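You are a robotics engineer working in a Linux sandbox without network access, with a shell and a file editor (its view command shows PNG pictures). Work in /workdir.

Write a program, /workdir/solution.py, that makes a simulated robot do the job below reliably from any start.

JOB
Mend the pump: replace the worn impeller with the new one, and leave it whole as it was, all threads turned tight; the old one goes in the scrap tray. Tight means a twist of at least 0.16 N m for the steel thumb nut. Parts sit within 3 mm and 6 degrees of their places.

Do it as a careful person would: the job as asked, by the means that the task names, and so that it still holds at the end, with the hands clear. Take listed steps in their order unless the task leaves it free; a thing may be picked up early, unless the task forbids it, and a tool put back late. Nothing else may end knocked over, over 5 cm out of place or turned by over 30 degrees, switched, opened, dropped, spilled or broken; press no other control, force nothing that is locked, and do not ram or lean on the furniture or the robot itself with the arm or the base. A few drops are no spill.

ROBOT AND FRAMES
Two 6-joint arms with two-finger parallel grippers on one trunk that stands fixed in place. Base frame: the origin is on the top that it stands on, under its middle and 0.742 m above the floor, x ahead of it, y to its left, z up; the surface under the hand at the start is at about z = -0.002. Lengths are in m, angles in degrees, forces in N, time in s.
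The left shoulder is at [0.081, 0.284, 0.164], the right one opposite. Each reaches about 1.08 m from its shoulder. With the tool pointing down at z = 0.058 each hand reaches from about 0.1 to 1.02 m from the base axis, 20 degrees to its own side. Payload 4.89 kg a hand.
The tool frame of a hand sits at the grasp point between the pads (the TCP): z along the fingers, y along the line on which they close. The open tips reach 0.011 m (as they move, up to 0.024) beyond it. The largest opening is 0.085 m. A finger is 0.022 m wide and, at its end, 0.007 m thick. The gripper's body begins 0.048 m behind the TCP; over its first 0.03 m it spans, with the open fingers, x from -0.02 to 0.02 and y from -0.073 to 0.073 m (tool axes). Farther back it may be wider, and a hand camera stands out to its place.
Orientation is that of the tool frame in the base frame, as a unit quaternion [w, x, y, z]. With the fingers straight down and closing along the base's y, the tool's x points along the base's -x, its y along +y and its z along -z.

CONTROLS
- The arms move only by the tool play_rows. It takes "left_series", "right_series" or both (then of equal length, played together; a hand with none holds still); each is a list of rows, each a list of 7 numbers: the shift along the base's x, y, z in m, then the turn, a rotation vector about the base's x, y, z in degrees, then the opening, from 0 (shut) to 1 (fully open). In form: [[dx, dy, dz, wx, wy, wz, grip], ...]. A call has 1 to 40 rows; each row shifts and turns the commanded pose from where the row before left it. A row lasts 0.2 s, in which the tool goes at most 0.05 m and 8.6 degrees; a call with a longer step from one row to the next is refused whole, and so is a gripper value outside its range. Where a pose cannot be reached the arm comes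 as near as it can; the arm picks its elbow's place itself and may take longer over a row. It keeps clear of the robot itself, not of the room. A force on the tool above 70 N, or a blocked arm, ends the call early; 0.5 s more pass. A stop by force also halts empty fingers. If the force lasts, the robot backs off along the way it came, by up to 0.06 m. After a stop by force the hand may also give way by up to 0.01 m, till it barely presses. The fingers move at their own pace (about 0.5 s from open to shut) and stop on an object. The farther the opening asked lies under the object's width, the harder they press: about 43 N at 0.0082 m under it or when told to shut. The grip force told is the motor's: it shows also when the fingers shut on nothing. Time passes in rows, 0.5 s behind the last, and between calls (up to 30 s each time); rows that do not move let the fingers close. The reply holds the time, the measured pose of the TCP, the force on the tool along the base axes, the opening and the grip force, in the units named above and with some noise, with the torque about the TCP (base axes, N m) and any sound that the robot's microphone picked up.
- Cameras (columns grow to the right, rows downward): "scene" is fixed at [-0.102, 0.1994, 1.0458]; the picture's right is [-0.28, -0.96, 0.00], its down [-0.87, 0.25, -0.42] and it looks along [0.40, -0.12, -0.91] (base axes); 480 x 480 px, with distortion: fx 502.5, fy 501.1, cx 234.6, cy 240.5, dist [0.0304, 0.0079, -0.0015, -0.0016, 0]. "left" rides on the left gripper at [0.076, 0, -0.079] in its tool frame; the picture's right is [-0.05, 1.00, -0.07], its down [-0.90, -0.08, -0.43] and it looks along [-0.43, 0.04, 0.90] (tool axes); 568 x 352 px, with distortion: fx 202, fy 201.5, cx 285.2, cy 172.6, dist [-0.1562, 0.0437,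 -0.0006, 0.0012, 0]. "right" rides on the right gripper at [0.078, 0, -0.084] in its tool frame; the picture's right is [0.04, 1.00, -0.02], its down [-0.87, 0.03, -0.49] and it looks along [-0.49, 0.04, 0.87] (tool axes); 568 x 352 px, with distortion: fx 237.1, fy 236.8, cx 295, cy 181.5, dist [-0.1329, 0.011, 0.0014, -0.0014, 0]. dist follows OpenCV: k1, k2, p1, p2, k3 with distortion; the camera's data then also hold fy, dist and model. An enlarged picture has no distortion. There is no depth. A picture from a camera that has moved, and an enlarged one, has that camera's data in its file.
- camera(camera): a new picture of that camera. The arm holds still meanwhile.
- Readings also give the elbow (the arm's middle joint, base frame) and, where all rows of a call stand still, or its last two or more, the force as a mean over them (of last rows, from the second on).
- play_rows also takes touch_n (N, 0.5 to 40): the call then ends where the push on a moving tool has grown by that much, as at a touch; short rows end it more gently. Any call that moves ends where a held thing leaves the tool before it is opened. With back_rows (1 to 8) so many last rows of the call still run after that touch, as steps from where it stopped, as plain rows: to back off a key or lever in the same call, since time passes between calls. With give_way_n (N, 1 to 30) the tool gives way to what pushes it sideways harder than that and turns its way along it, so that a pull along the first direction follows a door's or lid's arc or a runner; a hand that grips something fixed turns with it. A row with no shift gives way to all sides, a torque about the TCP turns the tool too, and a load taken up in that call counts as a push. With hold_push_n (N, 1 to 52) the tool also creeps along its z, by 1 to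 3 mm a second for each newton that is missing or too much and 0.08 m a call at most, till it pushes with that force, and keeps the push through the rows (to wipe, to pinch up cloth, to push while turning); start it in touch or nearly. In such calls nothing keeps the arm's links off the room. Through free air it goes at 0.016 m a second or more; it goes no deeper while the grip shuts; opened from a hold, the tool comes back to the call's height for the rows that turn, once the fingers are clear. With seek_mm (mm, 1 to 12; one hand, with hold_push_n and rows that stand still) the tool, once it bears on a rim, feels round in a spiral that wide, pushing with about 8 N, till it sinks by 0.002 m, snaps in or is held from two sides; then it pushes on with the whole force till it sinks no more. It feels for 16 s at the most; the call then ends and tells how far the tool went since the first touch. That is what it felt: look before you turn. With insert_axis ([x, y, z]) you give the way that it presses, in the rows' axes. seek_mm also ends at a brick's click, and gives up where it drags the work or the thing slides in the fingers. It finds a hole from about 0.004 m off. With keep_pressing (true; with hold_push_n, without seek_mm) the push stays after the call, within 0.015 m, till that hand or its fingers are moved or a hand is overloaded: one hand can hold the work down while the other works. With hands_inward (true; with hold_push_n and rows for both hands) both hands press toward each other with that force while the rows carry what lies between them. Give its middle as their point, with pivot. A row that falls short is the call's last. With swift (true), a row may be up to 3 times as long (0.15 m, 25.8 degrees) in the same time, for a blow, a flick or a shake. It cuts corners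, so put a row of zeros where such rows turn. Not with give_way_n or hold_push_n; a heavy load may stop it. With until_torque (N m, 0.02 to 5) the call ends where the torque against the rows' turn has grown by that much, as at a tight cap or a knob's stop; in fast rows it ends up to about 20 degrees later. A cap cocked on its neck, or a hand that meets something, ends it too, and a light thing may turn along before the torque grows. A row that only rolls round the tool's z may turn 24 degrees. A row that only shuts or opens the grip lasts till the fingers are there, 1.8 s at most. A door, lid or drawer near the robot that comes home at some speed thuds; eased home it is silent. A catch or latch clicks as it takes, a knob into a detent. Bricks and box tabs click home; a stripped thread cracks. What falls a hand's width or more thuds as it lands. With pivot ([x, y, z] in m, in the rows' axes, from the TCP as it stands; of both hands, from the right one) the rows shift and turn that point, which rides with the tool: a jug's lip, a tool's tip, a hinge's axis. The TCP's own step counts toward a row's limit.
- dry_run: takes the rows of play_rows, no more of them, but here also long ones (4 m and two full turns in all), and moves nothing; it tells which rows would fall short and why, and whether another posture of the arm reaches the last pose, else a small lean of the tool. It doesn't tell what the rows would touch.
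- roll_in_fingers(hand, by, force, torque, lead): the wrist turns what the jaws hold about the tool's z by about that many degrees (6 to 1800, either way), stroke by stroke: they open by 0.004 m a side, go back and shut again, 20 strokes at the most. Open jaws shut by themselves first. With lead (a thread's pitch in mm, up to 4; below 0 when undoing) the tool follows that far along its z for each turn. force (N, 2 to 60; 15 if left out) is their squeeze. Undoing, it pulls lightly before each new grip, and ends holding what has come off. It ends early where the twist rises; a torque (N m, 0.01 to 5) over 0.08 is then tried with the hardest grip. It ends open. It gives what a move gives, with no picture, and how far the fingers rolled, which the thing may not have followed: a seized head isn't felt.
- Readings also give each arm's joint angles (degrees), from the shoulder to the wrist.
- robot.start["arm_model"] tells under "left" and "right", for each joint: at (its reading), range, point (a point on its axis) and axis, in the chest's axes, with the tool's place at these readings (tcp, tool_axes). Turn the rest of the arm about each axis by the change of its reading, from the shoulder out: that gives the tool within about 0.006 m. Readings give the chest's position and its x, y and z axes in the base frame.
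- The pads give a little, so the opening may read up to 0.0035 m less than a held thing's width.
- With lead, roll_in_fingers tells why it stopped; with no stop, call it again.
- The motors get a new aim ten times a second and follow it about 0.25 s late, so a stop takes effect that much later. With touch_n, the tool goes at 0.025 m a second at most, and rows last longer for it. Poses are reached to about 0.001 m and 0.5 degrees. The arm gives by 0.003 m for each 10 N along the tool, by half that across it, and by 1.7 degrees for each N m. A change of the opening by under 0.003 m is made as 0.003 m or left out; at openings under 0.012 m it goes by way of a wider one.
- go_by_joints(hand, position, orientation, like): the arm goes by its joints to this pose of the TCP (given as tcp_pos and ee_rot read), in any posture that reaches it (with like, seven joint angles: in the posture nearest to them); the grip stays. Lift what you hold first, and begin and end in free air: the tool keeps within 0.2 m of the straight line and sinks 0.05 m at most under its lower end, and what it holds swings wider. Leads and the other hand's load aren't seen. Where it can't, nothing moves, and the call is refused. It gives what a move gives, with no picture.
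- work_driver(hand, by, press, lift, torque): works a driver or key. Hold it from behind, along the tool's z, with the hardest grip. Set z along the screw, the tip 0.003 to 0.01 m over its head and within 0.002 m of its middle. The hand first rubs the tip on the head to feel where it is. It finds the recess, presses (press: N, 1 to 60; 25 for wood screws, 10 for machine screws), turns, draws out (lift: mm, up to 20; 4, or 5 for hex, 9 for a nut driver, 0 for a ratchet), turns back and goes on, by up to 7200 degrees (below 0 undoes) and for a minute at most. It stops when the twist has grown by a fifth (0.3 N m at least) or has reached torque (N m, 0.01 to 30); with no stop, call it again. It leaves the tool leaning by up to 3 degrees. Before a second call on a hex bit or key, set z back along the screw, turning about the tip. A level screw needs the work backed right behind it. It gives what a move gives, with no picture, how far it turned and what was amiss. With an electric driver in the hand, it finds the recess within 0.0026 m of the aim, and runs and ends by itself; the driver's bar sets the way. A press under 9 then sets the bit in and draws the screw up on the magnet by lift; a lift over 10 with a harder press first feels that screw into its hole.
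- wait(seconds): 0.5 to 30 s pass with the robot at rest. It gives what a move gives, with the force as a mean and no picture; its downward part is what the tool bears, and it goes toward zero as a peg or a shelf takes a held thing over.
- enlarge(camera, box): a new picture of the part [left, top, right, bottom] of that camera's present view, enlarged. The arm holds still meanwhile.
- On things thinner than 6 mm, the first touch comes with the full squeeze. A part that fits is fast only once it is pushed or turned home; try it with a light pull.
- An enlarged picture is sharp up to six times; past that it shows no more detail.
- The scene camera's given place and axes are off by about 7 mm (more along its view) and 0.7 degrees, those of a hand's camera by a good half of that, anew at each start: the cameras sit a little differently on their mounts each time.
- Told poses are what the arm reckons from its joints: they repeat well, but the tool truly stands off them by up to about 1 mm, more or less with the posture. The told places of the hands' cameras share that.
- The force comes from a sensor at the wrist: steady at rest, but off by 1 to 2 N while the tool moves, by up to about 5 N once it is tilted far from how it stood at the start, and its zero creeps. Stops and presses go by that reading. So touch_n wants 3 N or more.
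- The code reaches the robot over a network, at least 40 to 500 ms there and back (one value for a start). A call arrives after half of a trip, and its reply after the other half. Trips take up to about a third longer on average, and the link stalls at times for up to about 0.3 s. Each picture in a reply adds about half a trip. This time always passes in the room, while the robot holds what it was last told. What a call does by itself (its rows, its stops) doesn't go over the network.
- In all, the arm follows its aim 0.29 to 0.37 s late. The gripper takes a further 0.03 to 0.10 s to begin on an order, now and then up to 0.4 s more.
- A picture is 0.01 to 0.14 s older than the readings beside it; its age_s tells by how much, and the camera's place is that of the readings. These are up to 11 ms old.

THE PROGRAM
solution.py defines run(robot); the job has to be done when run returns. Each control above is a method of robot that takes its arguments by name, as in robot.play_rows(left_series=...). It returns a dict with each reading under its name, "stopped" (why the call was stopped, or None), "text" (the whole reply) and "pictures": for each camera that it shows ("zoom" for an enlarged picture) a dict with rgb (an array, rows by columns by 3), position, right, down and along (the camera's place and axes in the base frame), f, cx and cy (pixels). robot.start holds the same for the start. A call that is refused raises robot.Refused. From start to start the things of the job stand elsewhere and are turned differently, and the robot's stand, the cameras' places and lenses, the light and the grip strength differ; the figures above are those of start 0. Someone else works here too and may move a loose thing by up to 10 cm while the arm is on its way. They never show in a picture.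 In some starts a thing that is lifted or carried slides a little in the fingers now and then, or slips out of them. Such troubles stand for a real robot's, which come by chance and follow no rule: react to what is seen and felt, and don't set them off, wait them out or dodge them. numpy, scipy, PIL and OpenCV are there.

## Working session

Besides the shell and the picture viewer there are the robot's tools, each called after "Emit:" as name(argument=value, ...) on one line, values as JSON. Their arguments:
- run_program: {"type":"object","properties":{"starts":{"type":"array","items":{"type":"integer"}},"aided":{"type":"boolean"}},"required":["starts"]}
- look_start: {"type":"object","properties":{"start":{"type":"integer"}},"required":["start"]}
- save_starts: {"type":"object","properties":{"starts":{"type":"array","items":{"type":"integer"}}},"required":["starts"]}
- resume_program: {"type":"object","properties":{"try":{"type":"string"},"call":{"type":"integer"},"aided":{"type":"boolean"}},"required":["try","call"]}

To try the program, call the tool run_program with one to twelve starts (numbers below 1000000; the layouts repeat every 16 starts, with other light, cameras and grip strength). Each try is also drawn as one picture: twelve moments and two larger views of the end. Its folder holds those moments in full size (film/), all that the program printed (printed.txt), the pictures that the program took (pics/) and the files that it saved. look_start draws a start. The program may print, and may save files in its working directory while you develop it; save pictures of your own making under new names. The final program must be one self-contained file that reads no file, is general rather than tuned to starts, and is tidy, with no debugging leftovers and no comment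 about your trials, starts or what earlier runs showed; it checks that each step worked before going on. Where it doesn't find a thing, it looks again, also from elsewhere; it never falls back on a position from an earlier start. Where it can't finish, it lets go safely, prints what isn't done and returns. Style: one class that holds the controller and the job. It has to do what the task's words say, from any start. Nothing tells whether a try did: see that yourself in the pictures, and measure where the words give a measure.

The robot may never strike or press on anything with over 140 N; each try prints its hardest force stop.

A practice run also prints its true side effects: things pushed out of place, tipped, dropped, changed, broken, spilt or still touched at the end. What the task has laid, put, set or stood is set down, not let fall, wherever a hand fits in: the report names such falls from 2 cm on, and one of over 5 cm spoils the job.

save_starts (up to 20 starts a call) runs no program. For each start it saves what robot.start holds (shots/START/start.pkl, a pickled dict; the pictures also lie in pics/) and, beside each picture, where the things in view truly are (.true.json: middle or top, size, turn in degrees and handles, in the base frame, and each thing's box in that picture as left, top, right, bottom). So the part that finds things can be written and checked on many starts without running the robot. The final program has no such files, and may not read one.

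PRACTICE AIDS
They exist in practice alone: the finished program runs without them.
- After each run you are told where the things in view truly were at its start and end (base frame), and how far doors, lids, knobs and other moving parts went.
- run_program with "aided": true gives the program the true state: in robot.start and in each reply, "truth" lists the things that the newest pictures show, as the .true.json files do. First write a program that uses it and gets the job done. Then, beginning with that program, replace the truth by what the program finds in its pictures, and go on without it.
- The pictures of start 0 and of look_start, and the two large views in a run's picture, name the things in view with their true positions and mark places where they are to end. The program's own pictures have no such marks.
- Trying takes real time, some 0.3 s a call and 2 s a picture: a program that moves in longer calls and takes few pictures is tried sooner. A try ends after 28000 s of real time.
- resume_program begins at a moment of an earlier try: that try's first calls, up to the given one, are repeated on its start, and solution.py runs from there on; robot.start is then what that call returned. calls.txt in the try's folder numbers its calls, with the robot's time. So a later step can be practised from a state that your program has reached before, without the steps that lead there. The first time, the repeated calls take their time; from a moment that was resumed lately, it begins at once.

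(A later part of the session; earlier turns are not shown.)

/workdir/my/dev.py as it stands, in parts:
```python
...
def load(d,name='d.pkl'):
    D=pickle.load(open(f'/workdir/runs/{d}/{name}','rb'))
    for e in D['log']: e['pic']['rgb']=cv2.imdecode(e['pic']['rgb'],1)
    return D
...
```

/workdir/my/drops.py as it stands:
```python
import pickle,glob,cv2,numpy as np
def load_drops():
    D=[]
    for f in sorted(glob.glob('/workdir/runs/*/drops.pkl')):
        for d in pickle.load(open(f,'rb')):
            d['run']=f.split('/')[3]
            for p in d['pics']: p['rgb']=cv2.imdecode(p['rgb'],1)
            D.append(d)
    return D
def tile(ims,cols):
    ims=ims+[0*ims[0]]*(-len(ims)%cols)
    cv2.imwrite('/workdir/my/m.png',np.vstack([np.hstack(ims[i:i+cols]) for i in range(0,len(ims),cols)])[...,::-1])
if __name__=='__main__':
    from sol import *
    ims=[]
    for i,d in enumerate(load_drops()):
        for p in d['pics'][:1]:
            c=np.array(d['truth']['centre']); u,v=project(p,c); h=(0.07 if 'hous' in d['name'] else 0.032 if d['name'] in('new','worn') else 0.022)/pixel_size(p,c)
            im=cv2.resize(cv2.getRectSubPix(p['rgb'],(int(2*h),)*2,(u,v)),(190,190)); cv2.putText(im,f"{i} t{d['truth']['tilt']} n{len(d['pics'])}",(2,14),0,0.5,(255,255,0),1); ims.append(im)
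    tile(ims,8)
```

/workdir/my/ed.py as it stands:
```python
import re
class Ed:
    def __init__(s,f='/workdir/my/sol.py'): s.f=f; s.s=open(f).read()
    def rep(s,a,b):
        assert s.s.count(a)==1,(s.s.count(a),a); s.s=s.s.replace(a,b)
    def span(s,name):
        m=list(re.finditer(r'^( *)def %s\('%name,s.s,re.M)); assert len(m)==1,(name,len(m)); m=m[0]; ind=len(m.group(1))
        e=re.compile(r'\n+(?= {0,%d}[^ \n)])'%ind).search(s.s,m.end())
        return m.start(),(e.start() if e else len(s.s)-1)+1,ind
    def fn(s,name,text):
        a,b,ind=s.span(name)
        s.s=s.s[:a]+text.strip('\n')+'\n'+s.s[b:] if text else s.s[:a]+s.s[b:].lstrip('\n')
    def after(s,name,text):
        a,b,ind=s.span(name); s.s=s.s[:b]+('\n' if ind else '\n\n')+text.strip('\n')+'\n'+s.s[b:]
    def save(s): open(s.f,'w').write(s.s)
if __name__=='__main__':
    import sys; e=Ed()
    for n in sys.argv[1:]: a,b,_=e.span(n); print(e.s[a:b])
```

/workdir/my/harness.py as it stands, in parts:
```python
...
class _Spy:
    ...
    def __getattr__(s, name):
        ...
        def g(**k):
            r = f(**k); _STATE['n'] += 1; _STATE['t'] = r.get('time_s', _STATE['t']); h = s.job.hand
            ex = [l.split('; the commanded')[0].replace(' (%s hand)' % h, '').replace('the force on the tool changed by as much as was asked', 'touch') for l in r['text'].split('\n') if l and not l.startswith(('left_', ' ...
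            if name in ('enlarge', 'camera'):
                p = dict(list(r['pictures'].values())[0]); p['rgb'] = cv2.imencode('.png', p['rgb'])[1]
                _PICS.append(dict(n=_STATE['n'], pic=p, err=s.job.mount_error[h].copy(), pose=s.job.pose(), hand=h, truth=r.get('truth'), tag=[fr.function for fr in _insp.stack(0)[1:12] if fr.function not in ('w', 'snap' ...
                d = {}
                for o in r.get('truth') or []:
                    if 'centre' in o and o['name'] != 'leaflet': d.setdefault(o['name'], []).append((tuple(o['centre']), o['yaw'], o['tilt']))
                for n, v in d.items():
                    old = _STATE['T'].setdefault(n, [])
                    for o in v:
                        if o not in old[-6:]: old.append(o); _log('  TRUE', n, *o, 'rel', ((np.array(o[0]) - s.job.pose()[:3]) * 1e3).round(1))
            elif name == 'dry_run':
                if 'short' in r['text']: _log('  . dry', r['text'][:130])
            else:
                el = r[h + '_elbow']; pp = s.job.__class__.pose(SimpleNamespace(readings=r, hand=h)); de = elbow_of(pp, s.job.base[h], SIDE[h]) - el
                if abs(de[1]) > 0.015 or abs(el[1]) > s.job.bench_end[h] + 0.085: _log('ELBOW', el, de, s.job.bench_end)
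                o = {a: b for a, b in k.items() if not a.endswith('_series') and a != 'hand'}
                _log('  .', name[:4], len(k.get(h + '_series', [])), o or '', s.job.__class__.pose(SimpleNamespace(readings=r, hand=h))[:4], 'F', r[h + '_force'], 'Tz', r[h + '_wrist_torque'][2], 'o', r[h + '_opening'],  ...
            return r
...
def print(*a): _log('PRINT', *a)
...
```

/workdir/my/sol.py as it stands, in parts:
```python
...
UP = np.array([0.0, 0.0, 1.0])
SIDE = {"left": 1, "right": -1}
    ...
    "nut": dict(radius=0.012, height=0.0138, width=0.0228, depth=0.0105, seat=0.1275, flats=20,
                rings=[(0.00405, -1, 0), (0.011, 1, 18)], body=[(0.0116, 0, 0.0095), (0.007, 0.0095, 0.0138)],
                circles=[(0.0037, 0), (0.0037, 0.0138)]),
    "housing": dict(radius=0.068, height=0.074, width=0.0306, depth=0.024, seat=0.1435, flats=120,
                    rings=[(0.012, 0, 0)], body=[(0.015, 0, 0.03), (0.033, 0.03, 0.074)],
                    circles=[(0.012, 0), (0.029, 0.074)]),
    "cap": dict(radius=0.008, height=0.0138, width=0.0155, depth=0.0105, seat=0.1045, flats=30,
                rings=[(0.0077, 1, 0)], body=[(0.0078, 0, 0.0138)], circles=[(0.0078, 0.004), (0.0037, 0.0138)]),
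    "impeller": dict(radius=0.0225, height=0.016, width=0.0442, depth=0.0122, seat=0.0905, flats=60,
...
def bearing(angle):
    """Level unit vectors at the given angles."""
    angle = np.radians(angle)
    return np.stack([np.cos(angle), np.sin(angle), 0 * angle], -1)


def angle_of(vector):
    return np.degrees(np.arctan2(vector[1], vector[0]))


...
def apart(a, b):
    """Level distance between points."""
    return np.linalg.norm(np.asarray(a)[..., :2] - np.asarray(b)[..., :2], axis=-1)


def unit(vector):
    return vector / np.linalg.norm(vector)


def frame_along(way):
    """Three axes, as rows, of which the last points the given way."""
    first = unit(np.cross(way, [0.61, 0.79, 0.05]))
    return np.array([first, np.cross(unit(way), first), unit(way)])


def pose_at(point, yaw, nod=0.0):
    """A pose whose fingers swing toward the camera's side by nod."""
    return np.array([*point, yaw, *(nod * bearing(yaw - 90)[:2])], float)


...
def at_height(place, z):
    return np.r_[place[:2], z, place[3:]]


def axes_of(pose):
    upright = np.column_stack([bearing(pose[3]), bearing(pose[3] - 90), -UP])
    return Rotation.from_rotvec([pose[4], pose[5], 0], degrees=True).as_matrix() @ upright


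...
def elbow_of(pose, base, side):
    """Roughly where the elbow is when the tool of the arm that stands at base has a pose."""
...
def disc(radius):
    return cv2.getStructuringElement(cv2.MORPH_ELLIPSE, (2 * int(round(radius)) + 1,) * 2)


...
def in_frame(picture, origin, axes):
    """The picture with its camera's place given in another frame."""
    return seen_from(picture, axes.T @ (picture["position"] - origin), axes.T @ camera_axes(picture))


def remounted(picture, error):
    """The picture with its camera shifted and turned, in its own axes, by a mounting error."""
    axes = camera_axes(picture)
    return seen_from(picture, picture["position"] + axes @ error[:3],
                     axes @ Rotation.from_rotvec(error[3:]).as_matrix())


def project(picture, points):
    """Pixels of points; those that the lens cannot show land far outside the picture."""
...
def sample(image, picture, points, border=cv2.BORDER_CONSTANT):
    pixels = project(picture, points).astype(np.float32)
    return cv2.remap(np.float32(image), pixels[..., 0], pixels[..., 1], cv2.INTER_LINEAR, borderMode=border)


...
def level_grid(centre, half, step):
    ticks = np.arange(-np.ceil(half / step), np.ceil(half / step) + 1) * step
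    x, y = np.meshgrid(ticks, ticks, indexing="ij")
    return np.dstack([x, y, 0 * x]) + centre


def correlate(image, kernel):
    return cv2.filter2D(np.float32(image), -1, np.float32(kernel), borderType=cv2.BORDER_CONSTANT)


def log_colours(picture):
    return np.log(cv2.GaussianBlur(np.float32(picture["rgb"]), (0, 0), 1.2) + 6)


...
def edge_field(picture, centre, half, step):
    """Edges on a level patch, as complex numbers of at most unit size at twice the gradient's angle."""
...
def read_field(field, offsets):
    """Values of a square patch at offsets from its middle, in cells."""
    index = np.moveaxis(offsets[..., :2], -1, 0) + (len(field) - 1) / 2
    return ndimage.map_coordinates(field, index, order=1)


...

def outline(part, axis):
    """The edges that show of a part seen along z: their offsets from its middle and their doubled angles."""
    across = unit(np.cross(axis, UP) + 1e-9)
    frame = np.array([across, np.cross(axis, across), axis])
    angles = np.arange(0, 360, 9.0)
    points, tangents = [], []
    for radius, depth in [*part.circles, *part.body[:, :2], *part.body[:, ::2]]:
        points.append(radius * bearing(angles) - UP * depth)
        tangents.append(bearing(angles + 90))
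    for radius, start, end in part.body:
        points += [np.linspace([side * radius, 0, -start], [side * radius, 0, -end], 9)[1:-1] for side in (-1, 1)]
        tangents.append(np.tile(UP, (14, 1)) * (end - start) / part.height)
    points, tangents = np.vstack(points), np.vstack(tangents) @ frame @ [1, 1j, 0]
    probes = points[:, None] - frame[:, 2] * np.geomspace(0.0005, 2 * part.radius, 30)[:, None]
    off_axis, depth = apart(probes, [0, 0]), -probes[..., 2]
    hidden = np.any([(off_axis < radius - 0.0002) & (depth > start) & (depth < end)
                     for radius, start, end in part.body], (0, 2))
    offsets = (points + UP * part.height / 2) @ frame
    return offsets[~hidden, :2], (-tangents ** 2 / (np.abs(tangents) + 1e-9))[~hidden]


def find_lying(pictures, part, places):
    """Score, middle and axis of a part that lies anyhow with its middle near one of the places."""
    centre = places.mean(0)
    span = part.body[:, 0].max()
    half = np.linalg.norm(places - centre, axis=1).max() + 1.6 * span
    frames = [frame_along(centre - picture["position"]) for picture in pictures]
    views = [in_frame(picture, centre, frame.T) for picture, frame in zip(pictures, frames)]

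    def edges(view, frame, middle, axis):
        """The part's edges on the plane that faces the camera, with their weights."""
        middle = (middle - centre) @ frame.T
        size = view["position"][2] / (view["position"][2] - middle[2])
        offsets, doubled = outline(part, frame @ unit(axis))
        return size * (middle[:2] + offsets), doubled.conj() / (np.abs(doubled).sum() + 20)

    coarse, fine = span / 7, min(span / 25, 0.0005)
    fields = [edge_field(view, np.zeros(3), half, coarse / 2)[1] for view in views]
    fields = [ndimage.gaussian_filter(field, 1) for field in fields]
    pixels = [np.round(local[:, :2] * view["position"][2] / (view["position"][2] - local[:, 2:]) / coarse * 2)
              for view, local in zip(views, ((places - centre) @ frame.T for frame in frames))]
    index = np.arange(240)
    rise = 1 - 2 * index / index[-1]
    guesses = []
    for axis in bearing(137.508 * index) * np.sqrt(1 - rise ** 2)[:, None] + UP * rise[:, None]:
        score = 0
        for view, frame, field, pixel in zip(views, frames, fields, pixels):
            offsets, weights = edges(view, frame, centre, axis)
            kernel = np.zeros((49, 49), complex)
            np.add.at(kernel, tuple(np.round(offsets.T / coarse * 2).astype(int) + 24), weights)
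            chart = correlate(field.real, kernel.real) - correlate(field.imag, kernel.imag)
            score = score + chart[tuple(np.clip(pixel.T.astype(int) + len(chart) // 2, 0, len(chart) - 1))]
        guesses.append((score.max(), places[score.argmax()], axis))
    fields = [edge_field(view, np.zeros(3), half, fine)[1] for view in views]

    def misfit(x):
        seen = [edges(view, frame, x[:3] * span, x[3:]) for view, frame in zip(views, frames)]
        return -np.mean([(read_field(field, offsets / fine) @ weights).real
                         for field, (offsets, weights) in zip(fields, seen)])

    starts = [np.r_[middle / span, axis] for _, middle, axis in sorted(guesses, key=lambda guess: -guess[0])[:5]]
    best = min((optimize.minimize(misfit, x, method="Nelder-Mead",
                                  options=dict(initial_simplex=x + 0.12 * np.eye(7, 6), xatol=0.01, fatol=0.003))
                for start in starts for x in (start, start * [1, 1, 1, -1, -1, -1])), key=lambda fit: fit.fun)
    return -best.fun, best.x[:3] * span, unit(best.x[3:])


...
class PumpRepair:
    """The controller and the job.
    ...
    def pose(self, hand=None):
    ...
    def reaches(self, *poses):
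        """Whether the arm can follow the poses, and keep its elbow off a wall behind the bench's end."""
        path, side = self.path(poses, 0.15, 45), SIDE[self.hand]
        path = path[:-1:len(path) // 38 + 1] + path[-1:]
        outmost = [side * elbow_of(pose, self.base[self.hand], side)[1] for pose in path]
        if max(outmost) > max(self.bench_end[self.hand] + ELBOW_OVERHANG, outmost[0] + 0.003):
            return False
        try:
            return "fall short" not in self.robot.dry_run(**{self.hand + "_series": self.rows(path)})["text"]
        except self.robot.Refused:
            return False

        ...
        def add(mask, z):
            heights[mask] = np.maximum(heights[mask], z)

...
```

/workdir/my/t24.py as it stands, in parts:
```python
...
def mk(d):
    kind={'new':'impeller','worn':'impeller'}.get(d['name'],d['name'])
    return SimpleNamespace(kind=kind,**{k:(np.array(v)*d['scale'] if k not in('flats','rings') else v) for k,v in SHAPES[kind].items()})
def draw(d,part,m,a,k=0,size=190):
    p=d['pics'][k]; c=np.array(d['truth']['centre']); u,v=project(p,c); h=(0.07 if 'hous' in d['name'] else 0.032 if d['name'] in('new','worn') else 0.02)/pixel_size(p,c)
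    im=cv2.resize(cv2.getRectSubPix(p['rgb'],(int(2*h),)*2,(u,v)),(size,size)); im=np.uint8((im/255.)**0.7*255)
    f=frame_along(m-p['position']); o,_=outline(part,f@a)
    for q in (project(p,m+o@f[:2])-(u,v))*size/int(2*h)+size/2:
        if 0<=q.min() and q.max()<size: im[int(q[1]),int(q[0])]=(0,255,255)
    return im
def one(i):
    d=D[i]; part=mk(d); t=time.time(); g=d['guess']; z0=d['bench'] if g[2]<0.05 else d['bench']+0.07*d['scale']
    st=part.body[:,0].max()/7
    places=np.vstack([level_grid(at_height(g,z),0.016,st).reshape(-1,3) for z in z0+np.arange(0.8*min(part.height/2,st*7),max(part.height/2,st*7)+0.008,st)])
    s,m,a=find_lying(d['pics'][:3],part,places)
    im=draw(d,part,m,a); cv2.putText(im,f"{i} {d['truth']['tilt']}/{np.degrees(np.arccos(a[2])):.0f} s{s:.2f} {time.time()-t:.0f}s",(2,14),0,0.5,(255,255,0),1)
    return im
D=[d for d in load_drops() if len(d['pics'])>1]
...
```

View /workdir/my/m.png

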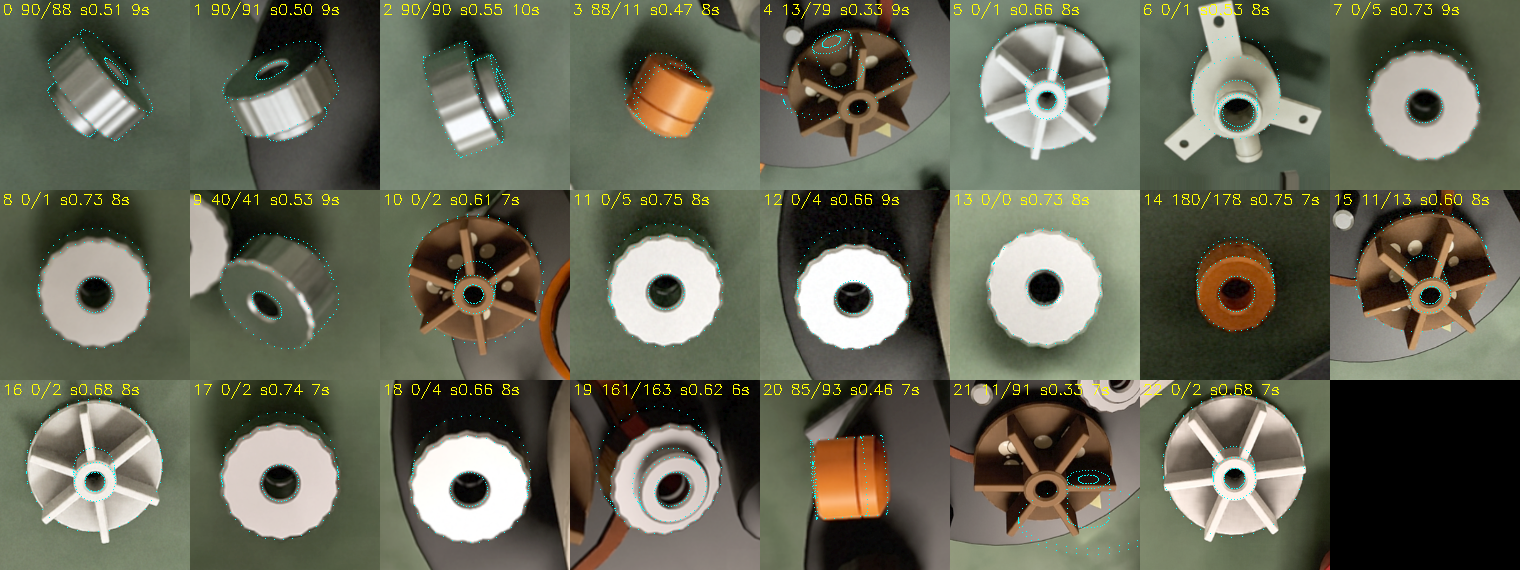

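```bash
cd /workdir/my; cat > e27.py <<'EOF'
from ed import *
e=Ed()
e.fn('outline','''
def outline(part, axis):
    """The edges that show of a part seen along z: their offsets from its middle, and weights for an edge field."""
    across = unit(np.cross(axis, UP) + 1e-9)
    frame = np.array([across, np.cross(axis, across), axis])
    circles = np.vstack([part.circles, part.body[:, :2], part.body[:, ::2]])
    spokes = bearing(np.arange(0, 360, 9.0))
    flanks = np.array([(side * radius, 0, -start - share * (end - start), (end - start) / part.height)
                       for radius, start, end in part.body for side in (-1, 1) for share in np.arange(1, 8) / 8])
    points = np.vstack([*(circles[:, :1, None] * spokes - circles[:, 1:, None] * UP), flanks[:, :3]])
    tangents = np.vstack([np.tile(np.cross(UP, spokes), (len(circles), 1)), flanks[:, 3:] * UP]) @ frame @ [1, 1j, 0]
    x, y, z = points.T[..., None] - frame[:, 2, None, None] * np.geomspace(0.0005, 2 * part.radius, 24)
    hidden = np.any([(x * x + y * y < (radius - 0.0002) ** 2) & (-z > start) & (-z < end)
                     for radius, start, end in part.body], (0, 2))
    weights = (-tangents.conj() ** 2 / (np.abs(tangents) + 1e-9))[~hidden]
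    offsets = (points[~hidden] + UP * part.height / 2) @ frame
    return offsets[:, :2], weights / np.sqrt(np.abs(weights).sum() * 20 * len(circles))
''')
e.fn('find_lying','''
def find_lying(pictures, part, places):
    """Score, middle and axis of a part that lies anyhow, with its middle near one of the places."""
    centre, span = places.mean(0), part.body[:, 0].max()
    half = np.linalg.norm(places - centre, axis=1).max() + 1.6 * span
    coarse, fine = span / 14, min(span / 25, 0.0005)
    views = []
    for picture in pictures:
        frame = frame_along(centre - picture["position"])
        facing = in_frame(picture, centre, frame.T)
        views.append(SimpleNamespace(frame=frame, distance=-facing["position"][2],
                                     coarse=ndimage.gaussian_filter(edge_field(facing, 0 * UP, half, coarse)[1], 0.7),
                                     fine=edge_field(facing, 0 * UP, half, fine)[1]))

    def rough_scores(view, axis):
        offsets, weights = outline(part, view.frame @ axis)
        kernel = np.zeros((49, 49), complex)
        np.add.at(kernel, tuple(np.round(offsets.T / coarse).astype(int) + 24), weights)
        chart = correlate(view.coarse.real, kernel.real) - correlate(view.coarse.imag, kernel.imag)
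        local = (places - centre) @ view.frame.T
        return read_field(cv2.dilate(chart, disc(1)), local / (1 + local[:, 2:] / view.distance) / coarse)

    def score(view, x):
        middle = view.frame @ x[:3] * span
        offsets, weights = outline(part, view.frame @ unit(x[3:]))
        return (read_field(view.fine, (middle[:2] + offsets) / (1 + middle[2] / view.distance) / fine) @ weights).real

    def refined(x, effort):
        return optimize.minimize(lambda x: -np.mean([score(view, x) for view in views]), x, method="Nelder-Mead",
                                 options=dict(initial_simplex=x + 0.1 * np.eye(7, 6), maxfev=effort))

    rise = np.linspace(-1, 1, 300)[:, None]
    axes = bearing(137.508 * np.arange(300)) * np.sqrt(1 - rise ** 2) + UP * rise
    scores = np.array([sum(rough_scores(view, axis) for view in views) for axis in axes])
    fits = []
    for _ in range(8):
        way, place = np.unravel_index(scores.argmax(), scores.shape)
        scores[np.abs(axes @ axes[way]) > 0.9] = -1
        fits += [refined(np.r_[(places[place] - centre) / span, sign * axes[way]], 70) for sign in (1, -1)]
    fits = [refined(fit.x, 200) for fit in sorted(fits, key=lambda fit: fit.fun)[:3]]
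    best = min(fits, key=lambda fit: fit.fun)
    return -best.fun, centre + best.x[:3] * span, unit(best.x[3:])
''')
e.save()
EOF
python3 e27.py; nproc; cat > t25.py <<'EOF'
from t24 import *
ims=[]
for i in (3,20,14,6):
    d=D[i]; part=mk(d); c=np.array(d['truth']['centre']); st=part.body[:,0].max()/7
    places=np.vstack([level_grid(c+UP*z,0.002,st).reshape(-1,3) for z in (-0.001,0,0.001)])
    s,m,a=find_lying(d['pics'][:4],part,places); print(i,s,m-c,a)
    ims+=[draw(d,part,m,a,k,300) for k in (0,1)]
tile(ims,4)
EOF
OMP_NUM_THREADS=1 python3 t25.py
```

```text
2
3 0.6096963268532078 [-9.86591952e-05 -7.58247175e-04 -7.65550346e-04] [-0.46811689  0.88352068 -0.01605583]
20 0.4895684661144439 [ 0.00102082  0.00271063 -0.00035189] [-0.46785004 -0.88358337  0.01991886]
14 1.0839443338168435 [ 0.0003414  -0.00036523  0.00104177] [-0.04496384 -0.00347    -0.99898259]
6 0.6644367363700325 [-3.54648285e-04 -7.76088262e-04 -5.60508090e-05] [0.00238871 0.00610682 0.9999785 ]
```

View /workdir/my/m.png

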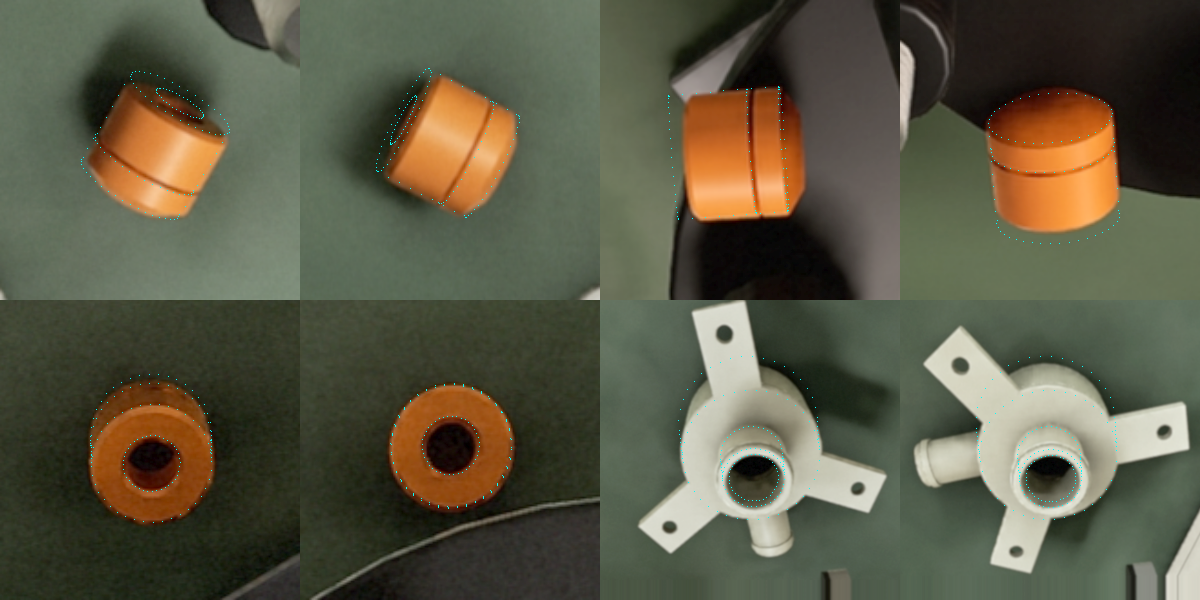

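```bash
cd /workdir/my; cat > e28.py <<'EOF'
from ed import *
e=Ed()
e.rep('''rings=[(0.0077, 1, 0)], body=[(0.0078, 0, 0.0138)], circles=[(0.0078, 0.004), (0.0037, 0.0138)]),''','''rings=[(0.0077, 1, 0)], body=[(0.0079, 0.0019, 0.0138)],
                circles=[(0.0079, 0.0058), (0.0036, 0.0138)]),''')
e.rep('(0.033, 0.03, 0.074)','(0.0312, 0.03, 0.074)'); e.rep('(0.029, 0.074)','(0.028, 0.074)')
e.save()
s=open('t24.py').read()
s=s.replace("def one(i):\n    d=D[i]; part=mk(d)","def one(i,other=None):\n    d=D[i]; part=mk(dict(d,name=other or d['name']))").replace("Pool(4)","Pool(2)")
s=s.replace("    return im\nD=","    print(f\"{i} {d['name']} {other or ''} {d['truth']['tilt']}/{np.degrees(np.arccos(a[2])):.0f} s{s:.2f} d{np.linalg.norm(m-d['truth']['centre'])*1e3:.1f} {time.time()-t:.0f}s\",end=' | ',flush=True)\n    return im\nD=")
s+="    print('NEG')\n    with Pool(2) as P: P.starmap(one,[(4,'nut'),(4,'cap'),(5,'nut'),(5,'cap'),(6,'nut'),(14,'nut'),(20,'nut'),(7,'cap'),(19,'cap'),(2,'cap'),(19,'new'),(7,'new'),(6,'new'),(21,'housing')])\n"
open('t24.py','w').write(s)
EOF
python3 e28.py; OMP_NUM_THREADS=1 python3 t24.py
```

```text
0 nut  90/90 s0.48 d4.6 4s | 3 cap  88/90 s0.79 d0.9 4s | 4 worn  13/16 s0.76 d1.6 3s | 1 nut  90/91 s0.56 d0.5 4s | 5 new  0/1 s0.89 d1.3 3s | 2 nut  90/91 s0.63 d0.7 4s | 6 housing  0/2 s0.66 d2.7 3s | 9 nut  40/0 s0.81 d25.3 5s | 7 nut  0/1 s0.82 d1.8 5s | 10 worn  0/1 s0.85 d1.0 5s | 8 nut  0/1 s0.83 d0.5 4s | 11 nut  0/1 s0.84 d0.8 4s | 12 nut  0/0 s0.74 d0.9 4s | 15 worn  11/13 s0.79 d1.2 3s | 13 nut  0/0 s0.82 d1.2 4s | 16 new  0/2 s0.92 d1.2 3s | 14 cap  180/179 s1.17 d0.5 4s | 17 nut  0/2 s0.84 d1.6 4s | 21 worn  11/12 s0.75 d1.3 3s | 18 nut  0/4 s0.73 d0.8 4s | 22 new  0/1 s0.93 d1.8 3s | 19 nut  161/156 s0.82 d1.5 4s | 20 cap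  85/92 s0.83 d1.6 4s | NEG
4 worn nut 13/110 s0.39 d14.9 4s | 5 new nut 0/90 s0.47 d10.5 4s | 4 worn cap 13/114 s0.46 d14.5 4s | 5 new cap 0/105 s0.50 d19.6 4s | 6 housing nut 0/100 s0.36 d23.2 4s | 20 cap nut 85/92 s0.40 d5.5 4s | 14 cap nut 180/176 s0.67 d1.1 4s | 7 nut cap 0/159 s0.53 d3.2 4s | 19 nut new 161/6 s0.54 d2.6 3s | 19 nut cap 161/179 s0.90 d2.0 4s | 7 nut new 0/162 s0.43 d4.3 3s | 2 nut cap 90/111 s0.40 d4.1 4s | 6 housing new 0/75 s0.38 d22.8 3s | 21 worn housing 11/89 s0.22 d30.0 3s | 
```

```bash
cd /workdir/my; cat > e29.py <<'EOF'
from ed import *
e=Ed()
e.rep('''    flanks = np.array([(side * radius, 0, -start - share * (end - start), (end - start) / part.height)
                       for radius, start, end in part.body for side in (-1, 1) for share in np.arange(1, 8) / 8])
''','''    sides = spokes[::5 if part.kind == "nut" else 20]
    flanks = np.array([(x * radius, y * radius, -start - share * (end - start), (end - start) / part.height)
                       for radius, start, end in part.body for x, y, _ in sides for share in np.arange(1, 8) / 8])
''')
e.save()
EOF
python3 e29.py; cat > t25.py <<'EOF'
from t24 import *
S=[]
for i in (0,1,2,9,19,7,12):
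    d=D[i]; part=mk(d); c=np.array(d['truth']['centre']); st=part.body[:,0].max()/7
    places=np.vstack([level_grid(c+UP*z,0.001,st).reshape(-1,3) for z in (-0.001,0,0.001)])
    s,m,a=find_lying(d['pics'][:4],part,places); print(i,round(s,2),((m-c)*1e3).round(1),a.round(2))
    V=[]
    for p in d['pics']:
        f=frame_along(m-p['position']); v=in_frame(p,m,f.T); V.append((f,edge_field(v,0*UP,0.02,0.00045)[1]))
    S.append((d,part,a,V))
def sc(q,d,part,V,x):
    s=d['scale']*1e-3; part.body=np.array([(q[0],q[6],q[1]),(q[2],q[1],q[5])])*s; part.circles=np.array([(q[3],0),(q[4],q[5])])*s
    r=0
    for f,F in V:
        o,w=outline(part,f@unit(x[3:])); r+=(read_field(F,((f@x[:3])[:2]*.01+o)/.00045)@w).real
    return r/len(V)
q=np.array([11.6,9.5,7,3.7,3.7,13.8,0]); X=[np.r_[0,0,0,a] for _,_,a,_ in S]
for it in range(3):
    q=optimize.minimize(lambda q:-sum(sc(q,d,p,V,x) for (d,p,a,V),x in zip(S,X)),q,method='Nelder-Mead',options=dict(initial_simplex=q+.4*np.eye(8,7),maxfev=200)).x
    R=[optimize.minimize(lambda x:-sc(q,d,p,V,x),x,method='Nelder-Mead',options=dict(initial_simplex=x+.05*np.eye(7,6),maxfev=100)) for (d,p,a,V),x in zip(S,X)]; X=[r.x for r in R]
    print(q.round(2),[round(-r.fun,2) for r in R])
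EOF
OMP_NUM_THREADS=1 python3 t25.py | sed 's/np.float64//g'
```

```text
0 0.57 [ 0.3  0.5 -1.1] [ 0.18 -0.98 -0.  ]
1 0.52 [-0.3  0.4  0.2] [ 0.99 -0.13 -0.01]
2 0.61 [-0.   0.6 -0. ] [0.19 0.98 0.01]
9 0.54 [ 0.1 -0.1  0.3] [-0.07  0.64  0.77]
19 0.79 [ 0.3  0.9 -0.4] [ 0.24  0.22 -0.95]
7 0.78 [-0.8  0.7 -0.4] [-0.01 -0.1   0.99]
12 0.67 [ 0.1  0.5 -0.6] [ 0.02 -0.02  1.  ]
[11.52  9.56  6.83  3.31  3.65 13.69  0.22] [(0.6), (0.54), (0.64), (0.59), (0.8), (0.79), (0.66)]
[11.51  9.63  6.66  3.2   3.41 13.71  0.23] [(0.6), (0.55), (0.65), (0.6), (0.83), (0.79), (0.66)]
[11.49  9.69  6.62  3.17  3.34 13.72  0.23] [(0.6), (0.55), (0.66), (0.6), (0.83), (0.79), (0.66)]
```

```bash
cd /workdir/my; cat > e30.py <<'EOF'
from ed import *
e=Ed()
e.rep('''body=[(0.0116, 0, 0.0095), (0.007, 0.0095, 0.0138)],
                circles=[(0.0037, 0), (0.0037, 0.0138)]),''','''body=[(0.0115, 0, 0.0095), (0.0067, 0.0095, 0.0136)],
                circles=[(0.0033, 0), (0.0034, 0.0136)]),''')
e.fn('elbow_of','''
def arm_joints(pose, base, side):
    """The three joints of the wrist and the elbow, when the tool of the arm that stands at base has a pose."""
    upper_arm, forearm, wrist_link, sideways = 0.425, 0.392, 0.1, 0.133
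    shoulder, along = at_height(base, 0.164), axes_of(pose)[:, 2]
    last = pose[:3] - 0.258 * along
    level = np.sqrt(max(apart(last, shoulder) ** 2 - sideways ** 2, 1e-6))
    ahead = bearing(angle_of(last - shoulder) + side * angle_of([level, sideways]))
    leftward = np.cross(UP, ahead)
    middle = last + wrist_link * unit(np.cross(leftward, along))
    first = middle + side * sideways * leftward
    span = np.linalg.norm(first - shoulder)
    bend = np.arccos(np.clip((upper_arm ** 2 + span ** 2 - forearm ** 2) / (2 * upper_arm * span), -1, 1))
    lift = np.arctan2((first - shoulder) @ UP, (first - shoulder) @ ahead) + bend
    return np.array([last, middle, first, shoulder + upper_arm * (np.cos(lift) * ahead + np.sin(lift) * UP)])
''')
e.rep('side * elbow_of(pose, self.base[self.hand], side)[1]','side * arm_joints(pose, self.base[self.hand], side)[-1, 1]')
e.save()
EOF
python3 e30.py; sed -i 's/elbow_of(pp, s.job.base\[h\], SIDE\[h\])/arm_joints(pp, s.job.base[h], SIDE[h])[-1]/' harness.py; python3 - <<'EOF'
import pickle; from sol import *
np.set_printoptions(precision=4,suppress=True)
s=pickle.load(open('../shots/0/start.pkl','rb')); j=PumpRepair(SimpleNamespace(start=s))
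for h in SIDE: print(np.array(s['arm_model'][h]['point'])+s['chest position']); print(arm_joints(j.pose(h),j.base[h],SIDE[h]), s[h+'_elbow'])
for n in (30,35,40,45): print(n,arm_joints(pose_at([0.2258,0.2419,0.2005],270,n),j.base['right'],-1)[-1], '0.1859, -0.059, 0.3488')
EOF
```

```text
[[ 0.0599  0.4199  0.164 ]
 [ 0.081   0.2835  0.164 ]
 [ 0.081   0.2835  0.164 ]
 [-0.0192  0.4006  0.5812]
 [ 0.3676  0.4603  0.6026]
 [ 0.387   0.3348  0.6026]
 [ 0.4858  0.35    0.5026]]
[[ 0.4859  0.3499  0.6186]
 [ 0.387   0.3349  0.6186]
 [ 0.3671  0.4665  0.6186]
 [-0.0187  0.4081  0.5815]] [-0.0189, 0.4009, 0.5811]
[[ 0.0599 -0.4201  0.164 ]
 [ 0.008  -0.2922  0.164 ]
 [ 0.008  -0.2922  0.164 ]
 [ 0.0579 -0.4134  0.589 ]
 [ 0.4162 -0.2681  0.6534]
 [ 0.3685 -0.1504  0.6534]
 [ 0.4611 -0.1128  0.5534]]
[[ 0.4611 -0.1127  0.6696]
 [ 0.3685 -0.1505  0.6696]
 [ 0.4188 -0.2736  0.6696]
 [ 0.0636 -0.4185  0.589 ]] [0.0579, -0.4128, 0.5889]
30 [ 0.1755 -0.1239  0.4462] 0.1859, -0.059, 0.3488
35 [ 0.1822 -0.0987  0.4138] 0.1859, -0.059, 0.3488
40 [ 0.1906 -0.0686  0.3641] 0.1859, -0.059, 0.3488
45 [ 0.1963 -0.0454  0.3114] 0.1859, -0.059, 0.3488
```

```bash
cd /workdir/my; sed -i 's/pose\[:3\] - 0.258 \* along/pose[:3] - 0.242 * along/; s/first = middle + side \* sideways \* leftward/first = middle + side * 0.127 * leftward/' sol.py; cat > t26.py <<'EOF'
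from t24 import *
import collections
def col(p,c,r):
    pts=level_grid(c,r*0.7,r/6); v=np.median(sample(log_colours(p),p,pts).reshape(-1,3)@np.array([[1,-1,0],[1,0,-1.]]).T,0); return v
R=collections.defaultdict(list)
for f in sorted(glob.glob('/workdir/runs/02[12]*/d.pkl')):
    for e in pickle.load(open(f,'rb'))['log']:
        if 'sight' not in e['tag']: continue
        p=dict(e['pic']); p['rgb']=cv2.imdecode(p['rgb'],1); p=remounted(p,e['err'])
        for o in e['truth'] or []:
            k={'new impeller':.0225,'shaft cap':.0079,'steel thumb nut':.0115,'pump housing':.03}.get(o['name'])
            if k and o['centre'][2]<0.05 and np.abs(project(p,o['centre'])-(284,176)).max()<60: R[o['name']].append(col(p,np.array(o['centre']),k))
for d in D:
    if d['name']=='worn': R['worn']+=[col(p,np.array(d['truth']['centre']),.0225) for p in d['pics']]
for k,v in R.items(): print(k,len(v),np.percentile(v,[0,10,50,90,100],axis=0).T.round(2).tolist())
EOF
python3 t26.py; cd ..; grep -h "< check_seat\|> add_part\|< measure_pump" runs/021_start[34]/log.txt | sed 's/   */ /g' | cut -c1-100; grep -h "> unscrew" runs/021_start[34]/log.txt | sed 's/   */ /g' | cut -c1-100; grep -h "roll 0 {'by': 1800" runs/021_start3/log.txt | sed 's/   */ /g' | cut -c1-420 | head -4
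```

```text
new impeller 71 [[-0.01, 0.0, 0.06, 0.1, 0.13], [0.05, 0.11, 0.17, 0.22, 0.26]]
steel thumb nut 57 [[-0.08, -0.06, 0.04, 0.1, 0.13], [0.03, 0.08, 0.18, 0.25, 0.3]]
shaft cap 16 [[0.52, 0.52, 0.7, 0.81, 0.84], [1.49, 1.54, 1.74, 2.03, 2.15]]
pump housing 12 [[0.01, 0.02, 0.09, 0.13, 0.13], [0.18, 0.2, 0.3, 0.32, 0.36]]
worn 16 [[0.3, 0.31, 0.41, 0.43, 0.45], [0.71, 0.74, 0.84, 0.92, 0.98]]
 98 102.8 < measure_pump <housing pump [0.1754 0.1508 0.1365] y3.4>
 365 992.1 < check_seat <housing pump [0.175 0.1508 0.1361] y2.5>
 430 1210.5 < check_seat <thumb nut pump [0.2306 0.1535 0.1207] y-114.4>
 541 1512.6 < check_seat <thumb nut pump [0.1454 0.1963 0.1202] y-230.0>
 595 1724.4 < check_seat <thumb nut pump [0.1507 0.1012 0.1208] y-251.0>
 99 98.2 < measure_pump <housing pump [ 0.1729 -0.0793 0.1516] y-3.9>
 413 1061.6 < check_seat <housing pump [ 0.1729 -0.0796 0.1512] y-4.5>
 460 1283.9 < check_seat <thumb nut pump [ 0.1464 -0.0252 0.1349] y-241.7>
 513 1509.4 < check_seat <thumb nut pump [ 0.1394 -0.1292 0.1348] y-21.6>
 564 1733.5 < check_seat <thumb nut pump [ 0.233 -0.0837 0.1355] y-21.9>
 105 112.2 > unscrew <thumb nut pump [0.2303 0.1542 0.1205] y3.4>
 126 307.3 > unscrew <thumb nut pump [0.1453 0.1965 0.1205] y3.4>
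 129 312.6 > unscrew <thumb nut pump [0.1453 0.1965 0.1205] y3.4>
 147 487.1 > unscrew <thumb nut pump [0.1509 0.1019 0.1205] y3.4>
 107 108.1 > unscrew <thumb nut pump [ 0.1466 -0.0257 0.1341] y-3.9>
 132 305.2 > unscrew <thumb nut pump [ 0.1395 -0.1292 0.1341] y-3.9>
 156 556.7 > unscrew <thumb nut pump [ 0.2327 -0.0836 0.1341] y-3.9>
 420 1126.4 . roll 0 {'by': 1800, 'force': 20, 'torque': 0.24, 'lead': 0.8} [ 0.2301 0.1535 0.1339 -7.7958] F [-0.2, 1.5, 0.5] Tz 0.01 o 0.034 g 0.0 ['stops so far: 1, the hardest at 70 N', 'fingers rolled: 1040.0', 'strokes: 7']
 423 1202.4 . roll 0 {'by': 1800, 'force': 20, 'torque': 0.24, 'lead': 0.8} [ 0.2304 0.1535 0.1312 24.5977] F [-0.6, 1.2, -0.1] Tz 0.02 o 0.034 g 0.1 ['stops so far: 1, the hardest at 70 N', 'fingers rolled: 1005.0', 'strokes: 8', 'stopped: the twist at the wrist rose to the torque asked for']
 528 1416.0 . roll 0 {'by': 1800, 'force': 20, 'torque': 0.24, 'lead': 0.8} [ 0.1451 0.1963 0.134 -7.4529] F [0.1, 2.0, 0.1] Tz 0.01 o 0.034 g 0.0 ['stops so far: 1, the hardest at 70 N', 'fingers rolled: 1040.0', 'strokes: 7']
 531 1484.8 . roll 0 {'by': 1800, 'force': 20, 'torque': 0.24, 'lead': 0.8} [ 0.1451 0.1965 0.1312 -7.4529] F [-0.7, 1.1, 0.3] Tz 0.01 o 0.034 g 0.1 ['stops so far: 1, the hardest at 70 N', 'fingers rolled: 1040.0', 'strokes: 7']
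```

```bash
cd /workdir/my; grep -n "0.242 \* along\|0.127 \* leftward" sol.py; grep -c "" sol.py; grep -n "    def " sol.py | awk -F'def ' '{print $2}' | cut -d'(' -f1 | tr '\n' ' '; cp sol.py sol_v3.py
```

```text
124:    last = pose[:3] - 0.242 * along
129:    first = middle + side * 0.127 * leftward
1353
rough_scores score refined misfit __init__ call pose opening force outward rows path play check_hold move settle grip lower feed relax reaches stand_back change_hand hand_over height obstacles add clearance free_view route travel workable first_in_reach snap look eye_pose survey pictures empty_at map_bench vantages face_of sight strays find find_pump calibrate measure_pump add_part home yaws grip_pose descend reach_round close_on now_holding holding_pose held_top still_square let_go grips pick_up parking set_down put_aside tray_pose sweep check_turning_room roll unscrew pull_off remove scrap fetch slip_over press_home check_seat fit_impeller fit_cap fit_housing ear_error fit_nut tighten attempt mend 
```

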